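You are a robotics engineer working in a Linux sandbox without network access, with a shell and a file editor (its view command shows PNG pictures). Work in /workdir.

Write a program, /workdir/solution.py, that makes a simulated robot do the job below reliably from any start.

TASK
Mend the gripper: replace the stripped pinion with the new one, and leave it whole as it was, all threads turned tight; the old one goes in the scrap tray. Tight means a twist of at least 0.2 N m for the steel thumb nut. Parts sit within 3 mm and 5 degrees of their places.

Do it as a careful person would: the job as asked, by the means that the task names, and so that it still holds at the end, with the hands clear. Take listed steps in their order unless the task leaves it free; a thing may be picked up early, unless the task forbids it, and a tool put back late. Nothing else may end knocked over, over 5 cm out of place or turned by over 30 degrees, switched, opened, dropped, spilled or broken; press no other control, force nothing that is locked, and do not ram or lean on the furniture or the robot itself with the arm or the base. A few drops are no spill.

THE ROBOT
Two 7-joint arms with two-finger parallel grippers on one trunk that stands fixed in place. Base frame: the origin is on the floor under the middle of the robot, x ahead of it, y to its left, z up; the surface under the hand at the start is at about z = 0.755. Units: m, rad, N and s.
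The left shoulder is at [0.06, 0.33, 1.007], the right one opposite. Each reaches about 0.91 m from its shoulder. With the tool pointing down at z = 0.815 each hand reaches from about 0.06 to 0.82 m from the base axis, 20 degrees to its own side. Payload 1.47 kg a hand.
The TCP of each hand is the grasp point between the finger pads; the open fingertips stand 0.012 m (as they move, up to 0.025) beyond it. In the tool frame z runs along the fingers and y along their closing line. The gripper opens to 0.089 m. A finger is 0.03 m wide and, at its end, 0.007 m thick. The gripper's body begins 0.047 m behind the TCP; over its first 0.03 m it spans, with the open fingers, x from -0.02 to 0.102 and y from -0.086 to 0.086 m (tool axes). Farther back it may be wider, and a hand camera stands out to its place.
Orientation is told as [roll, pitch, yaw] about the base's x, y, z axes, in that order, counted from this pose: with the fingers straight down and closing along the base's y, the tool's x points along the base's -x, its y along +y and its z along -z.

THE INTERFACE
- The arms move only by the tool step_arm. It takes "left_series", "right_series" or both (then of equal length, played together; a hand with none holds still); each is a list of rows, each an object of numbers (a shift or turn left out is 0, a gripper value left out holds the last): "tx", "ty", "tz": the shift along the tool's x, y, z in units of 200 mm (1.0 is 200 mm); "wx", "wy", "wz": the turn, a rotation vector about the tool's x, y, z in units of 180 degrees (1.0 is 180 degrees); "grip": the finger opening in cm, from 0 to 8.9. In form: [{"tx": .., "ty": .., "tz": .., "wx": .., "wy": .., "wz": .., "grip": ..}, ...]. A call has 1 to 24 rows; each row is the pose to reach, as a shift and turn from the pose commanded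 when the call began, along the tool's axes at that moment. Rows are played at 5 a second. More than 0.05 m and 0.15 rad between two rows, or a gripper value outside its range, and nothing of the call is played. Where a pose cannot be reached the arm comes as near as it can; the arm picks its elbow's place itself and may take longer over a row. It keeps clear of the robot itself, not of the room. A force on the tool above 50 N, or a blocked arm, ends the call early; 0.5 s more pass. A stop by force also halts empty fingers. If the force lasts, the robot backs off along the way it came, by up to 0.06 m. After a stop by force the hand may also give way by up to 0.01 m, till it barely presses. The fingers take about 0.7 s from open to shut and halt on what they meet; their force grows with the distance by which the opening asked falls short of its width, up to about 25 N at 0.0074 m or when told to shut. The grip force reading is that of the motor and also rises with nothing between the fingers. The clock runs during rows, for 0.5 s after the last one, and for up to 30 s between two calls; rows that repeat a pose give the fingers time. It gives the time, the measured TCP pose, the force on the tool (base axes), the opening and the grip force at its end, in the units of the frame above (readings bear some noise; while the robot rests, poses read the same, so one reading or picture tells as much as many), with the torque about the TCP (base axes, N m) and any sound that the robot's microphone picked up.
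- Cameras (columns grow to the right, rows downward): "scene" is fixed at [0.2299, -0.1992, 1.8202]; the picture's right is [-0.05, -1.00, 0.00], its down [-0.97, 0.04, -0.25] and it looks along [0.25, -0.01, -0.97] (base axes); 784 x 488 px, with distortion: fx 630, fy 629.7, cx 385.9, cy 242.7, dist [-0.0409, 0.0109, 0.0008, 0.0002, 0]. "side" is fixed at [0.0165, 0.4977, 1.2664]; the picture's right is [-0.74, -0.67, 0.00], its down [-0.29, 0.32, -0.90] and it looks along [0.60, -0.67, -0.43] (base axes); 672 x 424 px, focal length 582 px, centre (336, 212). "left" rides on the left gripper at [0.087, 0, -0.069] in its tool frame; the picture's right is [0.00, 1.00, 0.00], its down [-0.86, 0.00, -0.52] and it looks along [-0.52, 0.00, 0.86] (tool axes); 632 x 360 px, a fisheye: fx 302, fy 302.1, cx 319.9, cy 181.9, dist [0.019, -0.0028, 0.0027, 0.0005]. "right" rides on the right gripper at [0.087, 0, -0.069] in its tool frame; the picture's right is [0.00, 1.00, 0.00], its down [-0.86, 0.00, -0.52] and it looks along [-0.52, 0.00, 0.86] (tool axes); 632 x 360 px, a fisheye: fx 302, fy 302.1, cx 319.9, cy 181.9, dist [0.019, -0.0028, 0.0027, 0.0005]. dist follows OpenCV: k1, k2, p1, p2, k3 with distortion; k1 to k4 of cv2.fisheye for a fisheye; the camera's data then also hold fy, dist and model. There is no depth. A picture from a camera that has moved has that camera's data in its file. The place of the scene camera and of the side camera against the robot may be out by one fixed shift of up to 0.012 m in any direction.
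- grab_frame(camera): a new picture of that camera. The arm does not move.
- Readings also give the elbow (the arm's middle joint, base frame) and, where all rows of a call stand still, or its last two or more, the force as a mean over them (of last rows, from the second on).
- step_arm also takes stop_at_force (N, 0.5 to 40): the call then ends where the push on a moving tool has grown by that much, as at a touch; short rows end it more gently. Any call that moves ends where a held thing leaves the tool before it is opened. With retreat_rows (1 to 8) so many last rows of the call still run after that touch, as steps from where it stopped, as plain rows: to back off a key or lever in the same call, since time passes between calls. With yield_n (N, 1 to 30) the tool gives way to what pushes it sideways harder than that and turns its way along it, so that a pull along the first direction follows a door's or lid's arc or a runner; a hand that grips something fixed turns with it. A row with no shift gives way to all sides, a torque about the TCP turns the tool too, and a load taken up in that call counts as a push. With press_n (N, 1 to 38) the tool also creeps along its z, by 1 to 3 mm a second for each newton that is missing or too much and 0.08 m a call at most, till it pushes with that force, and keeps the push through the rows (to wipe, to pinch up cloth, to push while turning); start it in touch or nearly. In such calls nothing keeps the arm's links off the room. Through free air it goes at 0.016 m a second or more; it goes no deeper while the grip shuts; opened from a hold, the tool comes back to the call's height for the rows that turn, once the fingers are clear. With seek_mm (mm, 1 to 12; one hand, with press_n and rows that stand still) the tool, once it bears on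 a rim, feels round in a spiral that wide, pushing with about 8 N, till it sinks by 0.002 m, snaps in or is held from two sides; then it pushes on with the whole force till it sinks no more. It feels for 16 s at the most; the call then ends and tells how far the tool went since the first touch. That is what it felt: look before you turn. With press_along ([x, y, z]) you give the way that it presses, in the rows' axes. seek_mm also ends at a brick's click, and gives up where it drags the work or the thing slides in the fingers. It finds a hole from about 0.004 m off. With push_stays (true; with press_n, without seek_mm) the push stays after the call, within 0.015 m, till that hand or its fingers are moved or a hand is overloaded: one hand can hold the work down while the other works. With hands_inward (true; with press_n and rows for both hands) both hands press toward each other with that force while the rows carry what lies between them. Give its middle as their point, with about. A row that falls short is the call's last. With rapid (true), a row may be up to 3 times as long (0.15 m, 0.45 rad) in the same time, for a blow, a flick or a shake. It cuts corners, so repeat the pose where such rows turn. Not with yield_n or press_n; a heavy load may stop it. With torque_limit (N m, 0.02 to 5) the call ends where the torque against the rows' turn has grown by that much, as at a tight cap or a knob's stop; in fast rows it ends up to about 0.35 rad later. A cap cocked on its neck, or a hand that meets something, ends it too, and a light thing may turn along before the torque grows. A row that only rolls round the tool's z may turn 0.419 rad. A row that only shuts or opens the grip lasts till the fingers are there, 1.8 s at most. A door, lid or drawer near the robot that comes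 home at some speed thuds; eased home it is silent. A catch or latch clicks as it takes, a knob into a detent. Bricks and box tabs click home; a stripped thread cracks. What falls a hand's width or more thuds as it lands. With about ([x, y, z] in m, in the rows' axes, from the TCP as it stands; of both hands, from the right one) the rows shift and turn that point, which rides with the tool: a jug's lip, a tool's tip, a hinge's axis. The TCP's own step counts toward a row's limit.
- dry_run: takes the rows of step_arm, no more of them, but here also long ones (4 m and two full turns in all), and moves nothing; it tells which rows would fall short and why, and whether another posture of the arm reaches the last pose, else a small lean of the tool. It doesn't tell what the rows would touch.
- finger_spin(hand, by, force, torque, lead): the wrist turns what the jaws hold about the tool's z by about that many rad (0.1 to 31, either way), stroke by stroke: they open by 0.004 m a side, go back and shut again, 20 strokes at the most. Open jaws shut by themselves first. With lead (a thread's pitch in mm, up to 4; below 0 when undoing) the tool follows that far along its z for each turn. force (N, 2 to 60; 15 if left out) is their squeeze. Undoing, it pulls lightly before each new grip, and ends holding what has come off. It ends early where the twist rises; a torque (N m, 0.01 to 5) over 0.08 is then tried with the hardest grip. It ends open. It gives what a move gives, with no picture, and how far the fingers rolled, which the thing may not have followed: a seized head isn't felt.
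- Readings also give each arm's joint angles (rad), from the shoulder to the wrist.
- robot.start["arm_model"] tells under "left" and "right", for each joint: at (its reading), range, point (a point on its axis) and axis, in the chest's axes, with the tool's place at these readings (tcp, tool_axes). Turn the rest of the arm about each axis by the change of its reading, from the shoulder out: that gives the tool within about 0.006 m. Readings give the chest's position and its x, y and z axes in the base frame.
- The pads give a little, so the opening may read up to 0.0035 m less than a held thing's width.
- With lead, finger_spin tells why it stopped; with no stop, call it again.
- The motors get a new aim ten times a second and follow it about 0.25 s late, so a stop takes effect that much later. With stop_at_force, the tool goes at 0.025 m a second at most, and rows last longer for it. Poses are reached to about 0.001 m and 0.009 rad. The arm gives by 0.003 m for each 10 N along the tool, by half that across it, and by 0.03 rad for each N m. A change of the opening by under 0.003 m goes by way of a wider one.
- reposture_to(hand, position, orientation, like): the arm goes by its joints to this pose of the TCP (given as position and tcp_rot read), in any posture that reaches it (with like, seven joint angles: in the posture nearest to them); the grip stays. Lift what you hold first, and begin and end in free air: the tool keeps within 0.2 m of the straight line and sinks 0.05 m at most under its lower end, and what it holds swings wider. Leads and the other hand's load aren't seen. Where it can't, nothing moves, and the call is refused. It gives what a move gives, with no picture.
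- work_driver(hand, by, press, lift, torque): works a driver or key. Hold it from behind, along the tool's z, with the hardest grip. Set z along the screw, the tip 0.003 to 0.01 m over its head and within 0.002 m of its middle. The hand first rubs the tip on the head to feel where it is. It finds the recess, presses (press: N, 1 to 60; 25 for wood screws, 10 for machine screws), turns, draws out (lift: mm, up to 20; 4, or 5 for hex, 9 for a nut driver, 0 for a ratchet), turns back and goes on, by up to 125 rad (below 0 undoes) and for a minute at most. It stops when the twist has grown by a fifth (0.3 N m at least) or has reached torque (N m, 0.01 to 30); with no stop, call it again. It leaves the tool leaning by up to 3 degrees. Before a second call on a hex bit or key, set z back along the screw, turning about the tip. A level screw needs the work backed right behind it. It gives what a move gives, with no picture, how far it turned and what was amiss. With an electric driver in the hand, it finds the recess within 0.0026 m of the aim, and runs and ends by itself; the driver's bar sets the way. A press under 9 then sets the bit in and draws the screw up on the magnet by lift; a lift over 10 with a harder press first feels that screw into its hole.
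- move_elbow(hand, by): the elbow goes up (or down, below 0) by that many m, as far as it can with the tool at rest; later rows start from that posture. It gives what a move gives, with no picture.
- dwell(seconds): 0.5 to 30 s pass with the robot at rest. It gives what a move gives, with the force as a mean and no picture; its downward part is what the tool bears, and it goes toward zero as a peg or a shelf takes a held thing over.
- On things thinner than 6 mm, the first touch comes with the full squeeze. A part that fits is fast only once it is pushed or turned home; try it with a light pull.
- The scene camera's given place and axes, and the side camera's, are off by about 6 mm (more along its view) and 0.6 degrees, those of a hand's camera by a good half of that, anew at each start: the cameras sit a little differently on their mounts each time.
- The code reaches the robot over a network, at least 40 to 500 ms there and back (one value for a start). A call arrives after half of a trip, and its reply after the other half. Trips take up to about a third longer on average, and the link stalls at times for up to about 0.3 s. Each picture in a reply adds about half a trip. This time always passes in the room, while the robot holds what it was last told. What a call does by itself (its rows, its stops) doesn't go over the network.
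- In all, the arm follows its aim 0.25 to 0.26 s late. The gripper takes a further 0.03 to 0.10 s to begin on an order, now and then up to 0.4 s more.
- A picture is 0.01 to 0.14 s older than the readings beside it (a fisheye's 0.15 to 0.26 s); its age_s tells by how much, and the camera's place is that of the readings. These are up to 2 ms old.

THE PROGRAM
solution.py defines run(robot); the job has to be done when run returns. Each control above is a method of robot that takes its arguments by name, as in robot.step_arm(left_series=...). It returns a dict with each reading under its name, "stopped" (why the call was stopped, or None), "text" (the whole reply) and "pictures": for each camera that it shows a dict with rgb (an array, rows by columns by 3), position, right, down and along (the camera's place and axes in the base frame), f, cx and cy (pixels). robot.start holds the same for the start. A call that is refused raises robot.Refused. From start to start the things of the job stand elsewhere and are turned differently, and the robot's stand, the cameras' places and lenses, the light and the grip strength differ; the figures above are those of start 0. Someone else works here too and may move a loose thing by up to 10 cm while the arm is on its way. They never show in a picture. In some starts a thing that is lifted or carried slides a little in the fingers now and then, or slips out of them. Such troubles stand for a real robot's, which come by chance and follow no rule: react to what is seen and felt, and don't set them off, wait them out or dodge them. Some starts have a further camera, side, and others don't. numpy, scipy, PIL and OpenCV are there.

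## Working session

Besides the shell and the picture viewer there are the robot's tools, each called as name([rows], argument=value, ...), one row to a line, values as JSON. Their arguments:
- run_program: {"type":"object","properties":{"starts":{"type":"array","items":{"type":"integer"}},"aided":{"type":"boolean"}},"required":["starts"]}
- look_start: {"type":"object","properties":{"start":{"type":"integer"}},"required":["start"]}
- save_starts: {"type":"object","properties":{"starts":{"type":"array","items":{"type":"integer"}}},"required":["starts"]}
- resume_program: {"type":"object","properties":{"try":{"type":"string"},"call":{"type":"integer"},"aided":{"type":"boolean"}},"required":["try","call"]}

Start 0 reads:
t: 0.0
left_position: [0.3802, 0.0941, 1.1042]
left_tcp_rot: [0.0, 0.0, 0.0]
left_contact_force: [0.2, 0.9, 0.5]
left_moment: [-0.02, 0.01, 0.0]
left_gripper_width: 0.0891
left_gripper_force: 0.0
left_joint angles: [0.674, -0.267, -0.031, 1.925, -0.009, 1.484, -2.499]
left_elbow: [0.0352, 0.349, 1.3028]
right_position: [0.4072, -0.2802, 1.0739]
right_tcp_rot: [0.0, 0.0, 0.0]
right_contact_force: [-0.9, 0.3, 0.5]
right_moment: [-0.01, 0.01, -0.01]
right_gripper_width: 0.0886
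right_gripper_force: 0.0
right_joint angles: [1.492, -0.876, -0.857, 2.103, -0.623, 1.679, -2.363]
right_elbow: [0.0817, -0.5359, 1.2222]
chest position: [-0.0001, 0.0001, 1.007]
chest axes: [[1.0, 0.0, 0.0], [0.0, 1.0, 0.0], [0.0, 0.0, 1.0]]
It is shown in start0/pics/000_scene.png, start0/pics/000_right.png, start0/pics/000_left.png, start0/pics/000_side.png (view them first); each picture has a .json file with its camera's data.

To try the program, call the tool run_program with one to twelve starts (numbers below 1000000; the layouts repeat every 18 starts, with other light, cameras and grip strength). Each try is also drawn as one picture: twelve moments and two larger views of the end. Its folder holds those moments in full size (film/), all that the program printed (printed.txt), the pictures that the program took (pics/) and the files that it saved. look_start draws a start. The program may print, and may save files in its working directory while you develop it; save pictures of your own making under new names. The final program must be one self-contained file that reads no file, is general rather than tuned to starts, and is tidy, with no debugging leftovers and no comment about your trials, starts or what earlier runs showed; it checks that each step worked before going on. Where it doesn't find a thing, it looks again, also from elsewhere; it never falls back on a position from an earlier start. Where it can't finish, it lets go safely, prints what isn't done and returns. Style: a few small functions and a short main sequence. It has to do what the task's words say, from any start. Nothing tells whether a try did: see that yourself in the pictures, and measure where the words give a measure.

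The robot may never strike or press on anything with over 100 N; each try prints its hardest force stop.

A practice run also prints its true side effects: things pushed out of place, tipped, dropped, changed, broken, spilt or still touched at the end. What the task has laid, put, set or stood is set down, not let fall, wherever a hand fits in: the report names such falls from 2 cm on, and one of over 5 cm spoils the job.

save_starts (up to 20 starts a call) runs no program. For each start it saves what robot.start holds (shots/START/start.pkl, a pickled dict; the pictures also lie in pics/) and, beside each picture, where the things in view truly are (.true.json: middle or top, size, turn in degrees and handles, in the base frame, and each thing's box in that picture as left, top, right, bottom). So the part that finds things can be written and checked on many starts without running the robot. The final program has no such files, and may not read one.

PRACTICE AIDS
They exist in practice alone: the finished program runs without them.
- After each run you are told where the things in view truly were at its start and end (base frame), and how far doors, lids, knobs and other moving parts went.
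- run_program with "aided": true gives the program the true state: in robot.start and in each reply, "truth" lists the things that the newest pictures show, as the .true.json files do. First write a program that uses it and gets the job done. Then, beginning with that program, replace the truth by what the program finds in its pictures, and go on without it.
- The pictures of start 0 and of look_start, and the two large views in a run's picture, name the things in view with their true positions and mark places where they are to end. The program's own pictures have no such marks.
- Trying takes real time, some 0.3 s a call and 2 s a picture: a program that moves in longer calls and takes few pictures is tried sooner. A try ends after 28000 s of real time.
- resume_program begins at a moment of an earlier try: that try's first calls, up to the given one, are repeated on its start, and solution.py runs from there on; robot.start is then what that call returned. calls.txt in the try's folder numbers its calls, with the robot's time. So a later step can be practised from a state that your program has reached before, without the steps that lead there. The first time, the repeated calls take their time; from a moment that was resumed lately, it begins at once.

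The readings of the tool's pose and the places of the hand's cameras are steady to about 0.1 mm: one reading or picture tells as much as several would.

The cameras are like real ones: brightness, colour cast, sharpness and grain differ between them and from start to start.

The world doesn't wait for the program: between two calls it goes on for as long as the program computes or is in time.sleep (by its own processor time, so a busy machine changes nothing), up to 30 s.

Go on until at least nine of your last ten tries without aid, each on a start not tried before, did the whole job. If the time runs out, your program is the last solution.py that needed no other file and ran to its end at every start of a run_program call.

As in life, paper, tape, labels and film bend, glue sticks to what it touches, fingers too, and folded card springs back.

```bash
cd /workdir; ls -laR . | head -50; cat start0/pics/*.json; nproc; free -g; python3 -c "import cv2, scipy, numpy; print(cv2.__version__, scipy.__version__, numpy.__version__)"; pip list 2>/dev/null
```

```text
.:
total 16
drwxr-xr-x  4 agent agent 4096 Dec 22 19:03 .
drwxr-xr-x 22 root  root  4096 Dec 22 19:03 ..
drwxr-xr-x  2 agent agent 4096 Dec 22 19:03 pics
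drwxr-xr-x  3 agent agent 4096 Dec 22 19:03 start0

./pics:
total 8
drwxr-xr-x 2 agent agent 4096 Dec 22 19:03 .
drwxr-xr-x 4 agent agent 4096 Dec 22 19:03 ..

./start0:
total 12
drwxr-xr-x 3 agent agent 4096 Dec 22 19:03 .
drwxr-xr-x 4 agent agent 4096 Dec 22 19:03 ..
drwxr-xr-x 2 agent agent 4096 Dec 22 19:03 pics

./start0/pics:
total 1360
drwxr-xr-x 2 agent agent   4096 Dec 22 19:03 .
drwxr-xr-x 3 agent agent   4096 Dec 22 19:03 ..
-rw-r--r-- 1 agent agent    269 Jan  1  1970 000_left.json
-rw-r--r-- 1 agent agent 266142 Jan  1  1970 000_left.png
-rw-r--r-- 1 agent agent    273 Jan  1  1970 000_right.json
-rw-r--r-- 1 agent agent 271706 Jan  1  1970 000_right.png
-rw-r--r-- 1 agent agent    277 Jan  1  1970 000_scene.json
-rw-r--r-- 1 agent agent 436574 Jan  1  1970 000_scene.png
-rw-r--r-- 1 agent agent    199 Jan  1  1970 000_side.json
-rw-r--r-- 1 agent agent 387206 Jan  1  1970 000_side.png
{"position": [0.2929, 0.0945, 1.1731], "right": [0.0004, 1.0, -0.0], "down": [0.8556, -0.0003, 0.5177], "along": [0.5177, -0.0002, -0.8556], "f": 302.0, "cx": 319.9, "cy": 181.9, "fy": 302.1, "dist": [0.019, -0.0028, 0.0027, 0.0005], "model": "fisheye", "age_s": 0.214}{"position": [0.3211, -0.2802, 1.1428], "right": [0.0006, 1.0, -0.0001], "down": [0.8558, -0.0005, 0.5173], "along": [0.5173, -0.0004, -0.8558], "f": 302.0, "cx": 319.9, "cy": 181.9, "fy": 302.1, "dist": [0.019, -0.0028, 0.0027, 0.0005], "model": "fisheye", "age_s": 0.227}{"position": [0.2299, -0.1992, 1.8202], "right": [-0.0452, -0.999, 0.0], "down": [-0.9676, 0.0438, -0.2488], "along": [0.2486, -0.0113, -0.9685], "f": 630.0, "cx": 385.9, "cy": 242.7, "fy": 629.7, "dist": [-0.0409, 0.0109, 0.0008, 0.0002, 0], "model": "radial", "age_s": 0.104}{"position": [0.0165, 0.4977, 1.2664], "right": [-0.7428, -0.6695, 0.0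], "down": [-0.2896, 0.3213, -0.9016], "along": [0.6036, -0.6697, -0.4326], "f": 582.5, "cx": 336.0, "cy": 212.0, "age_s": 0.078}2
               total        used        free      shared  buff/cache   available
Mem:               3           0           3           0           0           3
Swap:              0           0           0
4.12.0 1.16.1 2.3.5
```

View /workdir/start0/pics/000_scene.png

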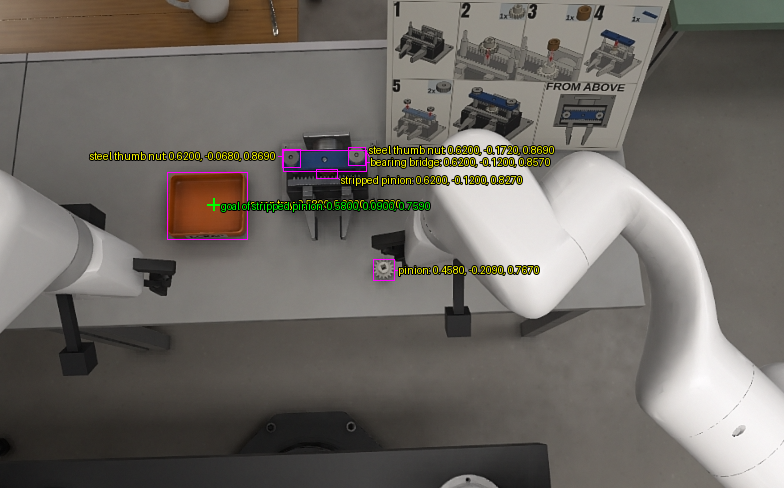

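View /workdir/start0/pics/000_right.png

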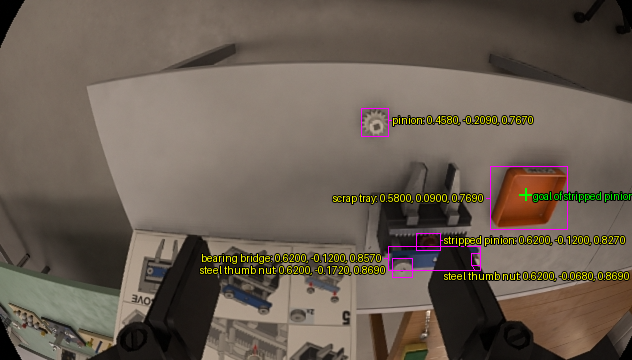

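View /workdir/start0/pics/000_left.png

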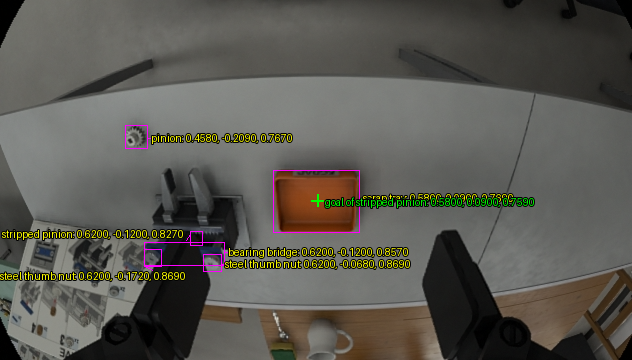

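View /workdir/start0/pics/000_side.png

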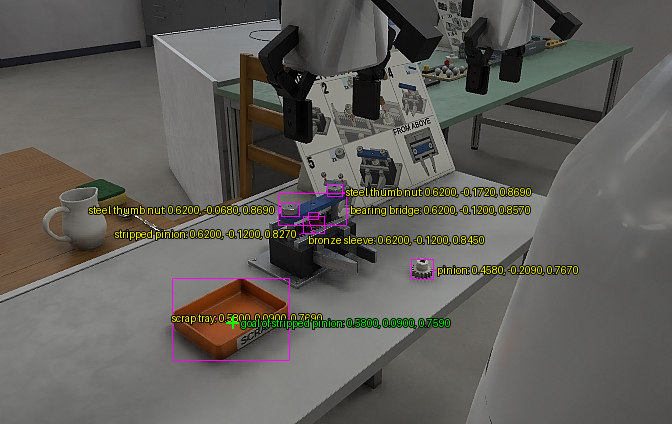

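save_starts(starts=[0,1,2,3,4,5,6,7,8,9,10,11,12,13,14,15,16,17])

```text
shots/0: start.pkl, pics/000_scene.true.json, pics/000_right.true.json, pics/000_left.true.json, pics/000_side.true.json
shots/1: start.pkl, pics/000_scene.true.json, pics/000_right.true.json, pics/000_left.true.json, pics/000_side.true.json
shots/2: start.pkl, pics/000_scene.true.json, pics/000_right.true.json, pics/000_left.true.json, pics/000_side.true.json
shots/3: start.pkl, pics/000_scene.true.json, pics/000_right.true.json, pics/000_left.true.json, pics/000_side.true.json
shots/4: start.pkl, pics/000_scene.true.json, pics/000_right.true.json, pics/000_left.true.json, pics/000_side.true.json
shots/5: start.pkl, pics/000_scene.true.json, pics/000_right.true.json, pics/000_left.true.json, pics/000_side.true.json
shots/6: start.pkl, pics/000_scene.true.json, pics/000_right.true.json, pics/000_left.true.json, pics/000_side.true.json
shots/7: start.pkl, pics/000_scene.true.json, pics/000_right.true.json, pics/000_left.true.json, pics/000_side.true.json
shots/8: start.pkl, pics/000_scene.true.json, pics/000_right.true.json, pics/000_left.true.json, pics/000_side.true.json
shots/9: start.pkl, pics/000_scene.true.json, pics/000_right.true.json, pics/000_left.true.json, pics/000_side.true.json
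shots/10: start.pkl, pics/000_scene.true.json, pics/000_right.true.json, pics/000_left.true.json, pics/000_side.true.json
shots/11: start.pkl, pics/000_scene.true.json, pics/000_right.true.json, pics/000_left.true.json, pics/000_side.true.json
shots/12: start.pkl, pics/000_scene.true.json, pics/000_right.true.json, pics/000_left.true.json, pics/000_side.true.json
shots/13: start.pkl, pics/000_scene.true.json, pics/000_right.true.json, pics/000_left.true.json, pics/000_side.true.json
shots/14: start.pkl, pics/000_scene.true.json, pics/000_right.true.json, pics/000_left.true.json, pics/000_side.true.json
shots/15: start.pkl, pics/000_scene.true.json, pics/000_right.true.json, pics/000_left.true.json, pics/000_side.true.json
shots/16: start.pkl, pics/000_scene.true.json, pics/000_right.true.json, pics/000_left.true.json, pics/000_side.true.json
shots/17: start.pkl, pics/000_scene.true.json, pics/000_right.true.json, pics/000_left.true.json, pics/000_side.true.json
```

```bash
cd /workdir; ls shots/0 shots/0/pics; cat shots/0/pics/000_side.true.json; echo; python3 -c "
import pickle
s=pickle.load(open('shots/0/start.pkl','rb'))
for k,v in s.items():
    if k=='pictures':
        for c,p in v.items(): print(c,{a:(b.shape if a=='rgb' else b) for a,b in p.items()})
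    else: print(k,':',v)
"
```

```text
shots/0:
pics
start.pkl

shots/0/pics:
000_left.json
000_left.png
000_left.true.json
000_right.json
000_right.png
000_right.true.json
000_scene.json
000_scene.png
000_scene.true.json
000_side.json
000_side.png
000_side.true.json
{"time_s": 0.0, "things": [{"name": "pinion", "centre": [0.458, -0.209, 0.767], "size": [0.036, 0.036, 0.024], "yaw": 110.0, "tilt": 0, "foot_top_z": [0.755, 0.779], "box": [411, 259, 433, 279]}, {"name": "bronze sleeve", "centre": [0.62, -0.12, 0.845], "size": [0.017, 0.016, 0.013], "yaw": -90.0, "tilt": 0, "foot_top_z": [0.839, 0.852], "box": [308, 212, 318, 219]}, {"name": "bearing bridge", "centre": [0.62, -0.12, 0.857], "size": [0.132, 0.028, 0.009], "yaw": -90.0, "tilt": 0, "foot_top_z": [0.853, 0.862], "box": [278, 193, 346, 225]}, {"name": "steel thumb nut", "centre": [0.62, -0.068, 0.869], "size": [0.026, 0.026, 0.014], "yaw": -90.0, "tilt": 0, "foot_top_z": [0.862, 0.876], "box": [281, 203, 299, 216]}, {"name": "steel thumb nut", "centre": [0.62, -0.172, 0.869], "size": [0.026, 0.026, 0.014], "yaw": -90.0, "tilt": 0, "foot_top_z": [0.862, 0.876], "box": [327, 184, 342, 196]}, {"name": "stripped pinion", "centre": [0.62, -0.12, 0.827], "size": [0.036, 0.036, 0.024], "yaw": -90.0, "tilt": 0, "foot_top_z": [0.815, 0.839], "box": [303, 216, 324, 233]}, {"name": "scrap", "top": [0.58, 0.09, 0.759], "size": [0.124, 0.104], "yaw": -90.0}, {"name": "scrap tray", "centre": [0.58, 0.09, 0.769], "size": [0.13, 0.11, 0.028], "yaw": -90.0, "tilt": 0, "foot_top_z": [0.755, 0.783], "box": [172, 278, 289, 360]}]}
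stopped : None
text : t: 0.0
left_position: [0.3802, 0.0941, 1.1042]
left_tcp_rot: [0.0, 0.0, 0.0]
left_contact_force: [0.2, 0.9, 0.5]
left_moment: [-0.02, 0.01, 0.0]
left_gripper_width: 0.0891
left_gripper_force: 0.0
left_joint angles: [0.674, -0.267, -0.031, 1.925, -0.009, 1.484, -2.499]
left_elbow: [0.0352, 0.349, 1.3028]
right_position: [0.4072, -0.2802, 1.0739]
right_tcp_rot: [0.0, 0.0, 0.0]
right_contact_force: [-0.9, 0.3, 0.5]
right_moment: [-0.01, 0.01, -0.01]
right_gripper_width: 0.0886
right_gripper_force: 0.0
right_joint angles: [1.492, -0.876, -0.857, 2.103, -0.623, 1.679, -2.363]
right_elbow: [0.0817, -0.5359, 1.2222]
chest position: [-0.0001, 0.0001, 1.007]
chest axes: [[1.0, 0.0, 0.0], [0.0, 1.0, 0.0], [0.0, 0.0, 1.0]]
t : 0.0
left_position : [0.3802, 0.0941, 1.1042]
left_tcp_rot : [0.0, 0.0, 0.0]
left_contact_force : [0.2, 0.9, 0.5]
left_moment : [-0.02, 0.01, 0.0]
left_gripper_width : 0.0891
left_gripper_force : 0.0
left_joint angles : [0.674, -0.267, -0.031, 1.925, -0.009, 1.484, -2.499]
left_elbow : [0.0352, 0.349, 1.3028]
right_position : [0.4072, -0.2802, 1.0739]
right_tcp_rot : [0.0, 0.0, 0.0]
right_contact_force : [-0.9, 0.3, 0.5]
right_moment : [-0.01, 0.01, -0.01]
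right_gripper_width : 0.0886
right_gripper_force : 0.0
right_joint angles : [1.492, -0.876, -0.857, 2.103, -0.623, 1.679, -2.363]
right_elbow : [0.0817, -0.5359, 1.2222]
chest position : [-0.0001, 0.0001, 1.007]
chest axes : [[1.0, 0.0, 0.0], [0.0, 1.0, 0.0], [0.0, 0.0, 1.0]]
scene {'position': array([ 0.2299, -0.1992,  1.8202]), 'right': array([-0.0452, -0.999 ,  0.    ]), 'down': array([-0.9676,  0.0438, -0.2488]), 'along': array([ 0.2486, -0.0113, -0.9685]), 'f': 630.0, 'cx': 385.9, 'cy': 242.7, 'fy': 629.7, 'dist': array([-0.0409,  0.0109,  0.0008,  0.0002,  0.    ]), 'model': 'radial', 'age_s': 0.104, 'rgb': (488, 784, 3)}
right {'position': array([ 0.3211, -0.2802,  1.1428]), 'right': array([ 6.e-04,  1.e+00, -1.e-04]), 'down': array([ 8.558e-01, -5.000e-04,  5.173e-01]), 'along': array([ 5.173e-01, -4.000e-04, -8.558e-01]), 'f': 302.0, 'cx': 319.9, 'cy': 181.9, 'fy': 302.1, 'dist': array([ 0.019 , -0.0028,  0.0027,  0.0005]), 'model': 'fisheye', 'age_s': 0.227, 'rgb': (360, 632, 3)}
left {'position': array([0.2929, 0.0945, 1.1731]), 'right': array([ 4.e-04,  1.e+00, -0.e+00]), 'down': array([ 8.556e-01, -3.000e-04,  5.177e-01]), 'along': array([ 5.177e-01, -2.000e-04, -8.556e-01]), 'f': 302.0, 'cx': 319.9, 'cy': 181.9, 'fy': 302.1, 'dist': array([ 0.019 , -0.0028,  0.0027,  0.0005]), 'model': 'fisheye', 'age_s': 0.214, 'rgb': (360, 632, 3)}
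side {'position': array([0.0165, 0.4977, 1.2664]), 'right': array([-0.7428, -0.6695,  0.    ]), 'down': array([-0.2896,  0.3213, -0.9016]), 'along': array([ 0.6036, -0.6697, -0.4326]), 'f': 582.5, 'cx': 336.0, 'cy': 212.0, 'age_s': 0.078, 'rgb': (424, 672, 3)}
arm_model : {'left': {'at': [0.67282, -0.26651, -0.03194, 1.92423, -0.00838, 1.48353, -2.49896], 'range': [[-3.05433, 3.05433], [-2.02458, 2.05949], [-3.05433, 3.05433], [-0.05236, 3.15905], [-3.05433, 3.05433], [-1.65806, 3.10669], [-3.05433, 3.05433]], 'point': [[0.06, 0.33, 0.0], [0.06, 0.33, 0.0], [-0.0003, 0.3781, 0.2827], [0.0403, 0.3478, 0.2965], [0.3192, 0.1398, 0.3439], [0.3192, 0.1398, 0.3439], [0.3801, 0.0943, 0.2469]], 'axis': [[0.0, 0.0, -1.0], [0.6232, 0.782, 0.0], [0.2059, -0.1641, -0.9647], [0.5988, 0.8009, -0.0084], [-0.7974, 0.5971, 0.0871], [0.5994, 0.8005, 0.0], [0.0, 0.0, 1.0]], 'slides': [False, False, False, False, False, False, False], 'tcp': [0.3801, 0.0943, 0.0971], 'tool_axes': [[-1.0, 0.0, 0.0], [0.0, 1.0, 0.0], [0.0, 0.0, -1.0]]}, 'right': {'at': [1.49173, -0.87546, -0.85696, 2.10295, -0.62308, 1.67953, -2.36387], 'range': [[-3.05433, 3.05433], [-2.02458, 2.05949], [-3.05433, 3.05433], [-0.05236, 3.15905], [-3.05433, 3.05433], [-1.65806, 3.10669], [-3.05433, 3.05433]], 'point': [[0.06, -0.33, 0.0], [0.06, -0.33, 0.0], [0.0422, -0.5543, 0.1877], [0.0835, -0.5355, 0.2141], [0.3531, -0.3337, 0.3137], [0.3531, -0.3337, 0.3137], [0.4072, -0.2803, 0.2167]], 'axis': [[0.0, 0.0, 1.0], [-0.9969, 0.0789, 0.0], [-0.0606, -0.7655, 0.6406], [-0.6145, 0.5344, 0.5804], [0.7086, 0.6973, 0.1082], [-0.7015, 0.7127, 0.0003], [-0.0004, 0.0, -1.0]], 'slides': [False, False, False, False, False, False, False], 'tcp': [0.4072, -0.2803, 0.0669], 'tool_axes': [[-1.0, 0.0003, 0.0004], [0.0003, 1.0, 0.0], [-0.0004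, 0.0, -1.0]]}}
```

```bash
cd /workdir; python3 -c "
import json,glob,pickle
for i in range(18):
    d={}
    for f in glob.glob(f'shots/{i}/pics/*.true.json'):
        t=json.load(open(f))
        if isinstance(t,dict): t=t.get('things',t)
        for o in t:
            d[o['name']+str([round(x,2) for x in o.get('middle',o.get('top'))])]={k:v for k,v in o.items() if k not in('box','name')}
    s=pickle.load(open(f'shots/{i}/start.pkl','rb'))
    print(i,list(s['pictures']), s['left_position'], s['right_position'], s['chest position'])
    for k in sorted(d): print('   ',k.split('[')[0],d[k])
" | head -150
```

```text
Traceback (most recent call last):
  File "<string>", line 9, in <module>
    d[o['name']+str([round(x,2) for x in o.get('middle',o.get('top'))])]={k:v for k,v in o.items() if k not in('box','name')}
                                         ~~~~~^^^^^^^^^^^^^^^^^^^^^^^
TypeError: 'NoneType' object is not iterable
```

```bash
cd /workdir; python3 -c "
import json,glob,pickle
for i in range(18):
    d={}
    for f in glob.glob(f'shots/{i}/pics/*.true.json'):
        t=json.load(open(f))['things']
        for o in t:
            c=o.get('centre',o.get('top'))
            d[o['name']+str(c)]=(c,o['size'],o['yaw'])
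    s=pickle.load(open(f'shots/{i}/start.pkl','rb'))
    print(i,list(s['pictures']), s['left_position'], s['right_position'], s['chest position'])
    for k in sorted(d): 
        if k.startswith('scrap['): continue
        print('   ',k.split('[')[0],*d[k])
"
```

```text
0 ['scene', 'right', 'left', 'side'] [0.3802, 0.0941, 1.1042] [0.4072, -0.2802, 1.0739] [-0.0001, 0.0001, 1.007]
    bearing bridge [0.62, -0.12, 0.857] [0.132, 0.028, 0.009] -90.0
    bronze sleeve [0.62, -0.12, 0.845] [0.017, 0.016, 0.013] -90.0
    pinion [0.458, -0.209, 0.767] [0.036, 0.036, 0.024] 110.0
    scrap tray [0.58, 0.09, 0.769] [0.13, 0.11, 0.028] -90.0
    steel thumb nut [0.62, -0.068, 0.869] [0.026, 0.026, 0.014] -90.0
    steel thumb nut [0.62, -0.172, 0.869] [0.026, 0.026, 0.014] -90.0
    stripped pinion [0.62, -0.12, 0.827] [0.036, 0.036, 0.024] -90.0
1 ['scene', 'right', 'left', 'side'] [0.3786, 0.1001, 1.0825] [0.3872, -0.2532, 1.0991] [-0.0, -0.0001, 1.0071]
    bearing bridge [0.57, -0.07, 0.857] [0.132, 0.028, 0.009] -90.0
    bronze sleeve [0.57, -0.07, 0.845] [0.017, 0.016, 0.013] -90.0
    gripper leaflet [0.731, -0.365, 0.888] [0.42, 0.193, 0.265] -89.0
    pinion [0.56, -0.319, 0.767] [0.036, 0.036, 0.024] -78.0
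    scrap tray [0.546, 0.074, 0.773] [0.13, 0.11, 0.028] -8.0
    steel thumb nut [0.57, -0.018, 0.869] [0.026, 0.026, 0.014] -90.0
    steel thumb nut [0.57, -0.122, 0.869] [0.026, 0.026, 0.014] -90.0
    stripped pinion [0.57, -0.07, 0.827] [0.036, 0.036, 0.024] -90.0
2 ['scene', 'right', 'left', 'side'] [0.3539, 0.1674, 1.1372] [0.3654, -0.1407, 1.1409] [-0.0001, -0.0001, 1.0071]
    bearing bridge [0.62, -0.02, 0.857] [0.132, 0.028, 0.009] -90.0
    bronze sleeve [0.62, -0.02, 0.845] [0.017, 0.016, 0.013] -90.0
    pinion [0.506, -0.244, 0.767] [0.036, 0.036, 0.024] 65.0
    steel thumb nut [0.62, -0.072, 0.869] [0.026, 0.026, 0.014] -90.0
    steel thumb nut [0.62, 0.032, 0.869] [0.026, 0.026, 0.014] -90.0
    stripped pinion [0.62, -0.02, 0.827] [0.036, 0.036, 0.024] -90.0
3 ['scene', 'right', 'left', 'side'] [0.3917, 0.2463, 1.115] [0.3799, -0.0953, 1.069] [0.0001, -0.0001, 1.007]
    bearing bridge [0.52, 0.08, 0.857] [0.132, 0.028, 0.009] -90.0
    bronze sleeve [0.52, 0.08, 0.845] [0.017, 0.016, 0.013] -90.0
    gripper leaflet [0.658, -0.223, 0.888] [0.42, 0.193, 0.265] -87.0
    pinion [0.477, -0.061, 0.767] [0.036, 0.036, 0.024] -10.0
    scrap tray [0.48, 0.29, 0.769] [0.13, 0.11, 0.028] -90.0
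    steel thumb nut [0.52, 0.028, 0.869] [0.026, 0.026, 0.014] -90.0
    steel thumb nut [0.52, 0.132, 0.869] [0.026, 0.026, 0.014] -90.0
    stripped pinion [0.52, 0.08, 0.827] [0.036, 0.036, 0.024] -90.0
4 ['scene', 'right', 'left', 'side'] [0.3817, 0.0879, 1.1239] [0.3551, -0.1649, 1.127] [-0.0001, -0.0001, 1.007]
    bearing bridge [0.57, -0.07, 0.857] [0.132, 0.028, 0.009] -90.0
    bronze sleeve [0.57, -0.07, 0.845] [0.017, 0.016, 0.013] -90.0
    pinion [0.464, -0.298, 0.767] [0.036, 0.036, 0.024] 81.0
    scrap tray [0.53, 0.14, 0.769] [0.13, 0.11, 0.028] -90.0
    steel thumb nut [0.57, -0.018, 0.869] [0.026, 0.026, 0.014] -90.0
    steel thumb nut [0.57, -0.122, 0.869] [0.026, 0.026, 0.014] -90.0
    stripped pinion [0.57, -0.07, 0.827] [0.036, 0.036, 0.024] -90.0
5 ['scene', 'right', 'left', 'side'] [0.3646, 0.5477, 1.0913] [0.384, 0.0771, 1.0644] [-0.0002, 0.0002, 1.0069]
    bearing bridge [0.42, 0.23, 0.857] [0.132, 0.028, 0.009] -90.0
    bronze sleeve [0.42, 0.23, 0.845] [0.017, 0.016, 0.013] -90.0
    gripper leaflet [0.501, -0.081, 0.888] [0.42, 0.193, 0.265] -87.0
    pinion [0.51, 0.238, 0.771] [0.036, 0.036, 0.024] -94.0
    scrap tray [0.38, 0.44, 0.769] [0.13, 0.11, 0.028] -90.0
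    steel thumb nut [0.42, 0.178, 0.869] [0.026, 0.026, 0.014] -90.0
    steel thumb nut [0.42, 0.282, 0.869] [0.026, 0.026, 0.014] -90.0
    stripped pinion [0.42, 0.23, 0.827] [0.036, 0.036, 0.024] -90.0
6 ['scene', 'right', 'left', 'side'] [0.3668, 0.1373, 1.1542] [0.3608, -0.1522, 1.1512] [-0.0001, 0.0003, 1.0071]
    bearing bridge [0.52, -0.02, 0.857] [0.132, 0.028, 0.009] -90.0
    bronze sleeve [0.52, -0.02, 0.845] [0.017, 0.016, 0.013] -90.0
    gripper leaflet [0.628, -0.323, 0.888] [0.42, 0.193, 0.265] -95.0
    pinion [0.419, -0.191, 0.767] [0.036, 0.036, 0.024] 96.0
    scrap tray [0.48, 0.19, 0.769] [0.13, 0.11, 0.028] -90.0
    steel thumb nut [0.52, -0.072, 0.869] [0.026, 0.026, 0.014] -90.0
    steel thumb nut [0.52, 0.032, 0.869] [0.026, 0.026, 0.014] -90.0
    stripped pinion [0.52, -0.02, 0.827] [0.036, 0.036, 0.024] -90.0
7 ['scene', 'right', 'left', 'side'] [0.379, 0.0982, 1.0906] [0.3538, -0.168, 1.1203] [0.0, -0.0001, 1.0069]
    bearing bridge [0.47, -0.07, 0.857] [0.132, 0.028, 0.009] -90.0
    gripper leaflet [0.605, -0.383, 0.888] [0.42, 0.193, 0.265] -93.0
    pinion [0.369, -0.2, 0.767] [0.036, 0.036, 0.024] 51.0
    scrap tray [0.43, 0.14, 0.769] [0.13, 0.11, 0.028] -90.0
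    steel thumb nut [0.47, -0.018, 0.869] [0.026, 0.026, 0.014] -90.0
    steel thumb nut [0.47, -0.122, 0.869] [0.026, 0.026, 0.014] -90.0
    stripped pinion [0.47, -0.07, 0.827] [0.036, 0.036, 0.024] -90.0
8 ['scene', 'right', 'left', 'side'] [0.4227, 0.1884, 1.076] [0.3715, -0.1238, 1.1595] [-0.0001, -0.0001, 1.007]
    bearing bridge [0.62, 0.03, 0.857] [0.132, 0.028, 0.009] -90.0
    bronze sleeve [0.62, 0.03, 0.845] [0.017, 0.016, 0.013] -90.0
    pinion [0.539, -0.131, 0.767] [0.036, 0.036, 0.024] -76.0
    scrap tray [0.58, 0.24, 0.769] [0.13, 0.11, 0.028] -90.0
    steel thumb nut [0.62, -0.022, 0.869] [0.026, 0.026, 0.014] -90.0
    steel thumb nut [0.62, 0.082, 0.869] [0.026, 0.026, 0.014] -90.0
    stripped pinion [0.62, 0.03, 0.827] [0.036, 0.036, 0.024] -90.0
9 ['scene', 'right', 'left', 'side'] [0.3552, 0.1651, 1.1193] [0.3448, -0.1855, 1.1391] [0.0, 0.0001, 1.0071]
    bearing bridge [0.57, -0.02, 0.857] [0.132, 0.028, 0.009] -90.0
    bronze sleeve [0.57, -0.02, 0.845] [0.017, 0.016, 0.013] -90.0
    pinion [0.47, -0.107, 0.767] [0.036, 0.036, 0.024] -68.0
    scrap tray [0.53, 0.19, 0.769] [0.13, 0.11, 0.028] -90.0
    steel thumb nut [0.57, -0.072, 0.869] [0.026, 0.026, 0.014] -90.0
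    steel thumb nut [0.57, 0.032, 0.869] [0.026, 0.026, 0.014] -90.0
    stripped pinion [0.57, -0.02, 0.827] [0.036, 0.036, 0.024] -90.0
10 ['scene', 'right', 'left', 'side'] [0.4133, 0.2083, 1.0847] [0.3738, -0.1169, 1.1649] [0.0001, -0.0, 1.0068]
    bearing bridge [0.62, 0.03, 0.857] [0.132, 0.028, 0.009] -90.0
    pinion [0.445, -0.241, 0.767] [0.036, 0.036, 0.024] -167.0
    scrap tray [0.604, 0.167, 0.773] [0.13, 0.11, 0.028] -11.0
    steel thumb nut [0.62, -0.022, 0.869] [0.026, 0.026, 0.014] -90.0
    steel thumb nut [0.62, 0.082, 0.869] [0.026, 0.026, 0.014] -90.0
    stripped pinion [0.62, 0.03, 0.827] [0.036, 0.036, 0.024] -90.0
11 ['scene', 'right', 'left', 'side'] [0.3836, 0.0788, 1.0795] [0.3701, -0.2777, 1.0795] [0.0, 0.0001, 1.007]
    bearing bridge [0.57, -0.12, 0.857] [0.132, 0.028, 0.009] -90.0
    gripper leaflet [0.668, -0.421, 0.888] [0.42, 0.193, 0.265] -89.0
    pinion [0.479, -0.259, 0.767] [0.036, 0.036, 0.024] 112.0
    scrap tray [0.53, 0.09, 0.769] [0.13, 0.11, 0.028] -90.0
    steel thumb nut [0.57, -0.068, 0.869] [0.026, 0.026, 0.014] -90.0
    steel thumb nut [0.57, -0.172, 0.869] [0.026, 0.026, 0.014] -90.0
    stripped pinion [0.57, -0.12, 0.827] [0.036, 0.036, 0.024] -90.0
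12 ['scene', 'right', 'left', 'side'] [0.3845, 0.075, 1.1362] [0.3849, -0.2562, 1.1064] [0.0001, 0.0001, 1.0068]
    bearing bridge [0.57, -0.07, 0.857] [0.132, 0.028, 0.009] -90.0
    bronze sleeve [0.57, -0.07, 0.845] [0.017, 0.016, 0.013] -90.0
    gripper leaflet [0.703, -0.386, 0.888] [0.42, 0.193, 0.265] -91.0
    pinion [0.503, -0.347, 0.767] [0.036, 0.036, 0.024] -11.0
    scrap tray [0.53, 0.14, 0.769] [0.13, 0.11, 0.028] -90.0
    steel thumb nut [0.57, -0.018, 0.869] [0.026, 0.026, 0.014] -90.0
    steel thumb nut [0.57, -0.122, 0.869] [0.026, 0.026, 0.014] -90.0
    stripped pinion [0.57, -0.07, 0.827] [0.036, 0.036, 0.024] -90.0
13 ['scene', 'right', 'left', 'side'] [0.3813, 0.0888, 1.1078] [0.4304, -0.2456, 1.089] [0.0001, 0.0001, 1.007]
    bearing bridge [0.62, -0.12, 0.857] [0.132, 0.028, 0.009] -90.0
    pinion [0.514, -0.265, 0.767] [0.036, 0.036, 0.024] 176.0
    scrap tray [0.58, 0.09, 0.769] [0.13, 0.11, 0.028] -90.0
    steel thumb nut [0.62, -0.068, 0.869] [0.026, 0.026, 0.014] -90.0
    steel thumb nut [0.62, -0.172, 0.869] [0.026, 0.026, 0.014] -90.0
    stripped pinion [0.62, -0.12, 0.827] [0.036, 0.036, 0.024] -90.0
14 ['scene', 'right', 'left', 'side'] [0.3862, 0.0641, 1.1404] [0.412, -0.2108, 1.0665] [-0.0, 0.0, 1.0068]
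    bearing bridge [0.47, -0.07, 0.857] [0.132, 0.028, 0.009] -90.0
    gripper leaflet [0.571, -0.381, 0.888] [0.42, 0.193, 0.265] -92.0
    pinion [0.365, -0.259, 0.767] [0.036, 0.036, 0.024] -143.0
    scrap tray [0.47, 0.073, 0.769] [0.13, 0.11, 0.028] 178.0
    steel thumb nut [0.47, -0.018, 0.869] [0.026, 0.026, 0.014] -90.0
    steel thumb nut [0.47, -0.122, 0.869] [0.026, 0.026, 0.014] -90.0
    stripped pinion [0.47, -0.07, 0.827] [0.036, 0.036, 0.024] -90.0
15 ['scene', 'right', 'left', 'side'] [0.4016, 0.2307, 1.0791] [0.4575, -0.0697, 1.1626] [0.0001, -0.0001, 1.0072]
    bearing bridge [0.52, 0.08, 0.857] [0.132, 0.028, 0.009] -90.0
    bronze sleeve [0.52, 0.08, 0.845] [0.017, 0.016, 0.013] -90.0
    gripper leaflet [0.669, -0.225, 0.888] [0.42, 0.193, 0.265] -90.0
    pinion [0.419, -0.088, 0.767] [0.036, 0.036, 0.024] -120.0
    scrap tray [0.48, 0.29, 0.769] [0.13, 0.11, 0.028] -90.0
    steel thumb nut [0.52, 0.028, 0.869] [0.026, 0.026, 0.014] -90.0
    steel thumb nut [0.52, 0.132, 0.869] [0.026, 0.026, 0.014] -90.0
    stripped pinion [0.52, 0.08, 0.827] [0.036, 0.036, 0.024] -90.0
16 ['scene', 'right', 'left', 'side'] [0.3611, 0.1515, 1.0979] [0.4245, -0.1854, 1.085] [0.0002, 0.0001, 1.0069]
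    bearing bridge [0.52, 0.03, 0.857] [0.132, 0.028, 0.009] -90.0
    bronze sleeve [0.52, 0.03, 0.845] [0.017, 0.016, 0.013] -90.0
    gripper leaflet [0.669, -0.275, 0.888] [0.42, 0.193, 0.265] -90.0
    pinion [0.503, -0.114, 0.767] [0.036, 0.036, 0.024] -97.0
    scrap tray [0.48, 0.24, 0.769] [0.13, 0.11, 0.028] -90.0
    steel thumb nut [0.52, -0.022, 0.869] [0.026, 0.026, 0.014] -90.0
    steel thumb nut [0.52, 0.082, 0.869] [0.026, 0.026, 0.014] -90.0
    stripped pinion [0.52, 0.03, 0.827] [0.036, 0.036, 0.024] -90.0
17 ['scene', 'right', 'left', 'side'] [0.366, 0.1389, 1.1398] [0.4152, -0.2045, 1.0612] [0.0001, -0.0, 1.0069]
    bearing bridge [0.62, -0.07, 0.857] [0.132, 0.028, 0.009] -90.0
    bronze sleeve [0.62, -0.07, 0.845] [0.017, 0.016, 0.013] -90.0
    pinion [0.478, -0.314, 0.767] [0.036, 0.036, 0.024] -96.0
    scrap tray [0.58, 0.14, 0.769] [0.13, 0.11, 0.028] -90.0
    steel thumb nut [0.62, -0.018, 0.869] [0.026, 0.026, 0.014] -90.0
    steel thumb nut [0.62, -0.122, 0.869] [0.026, 0.026, 0.014] -90.0
    stripped pinion [0.62, -0.07, 0.827] [0.036, 0.036, 0.024] -90.0
```

```bash
cd /workdir; mkdir -p view; python3 -c "
from PIL import Image
for b in range(2):
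    W=Image.new('RGB',(784*3,488*3))
    for k in range(9):
        W.paste(Image.open(f'shots/{b*9+k}/pics/000_scene.png'),(784*(k%3),488*(k//3)))
    W.save(f'view/scene{b}.png')
"
```

```text
(no output)
```

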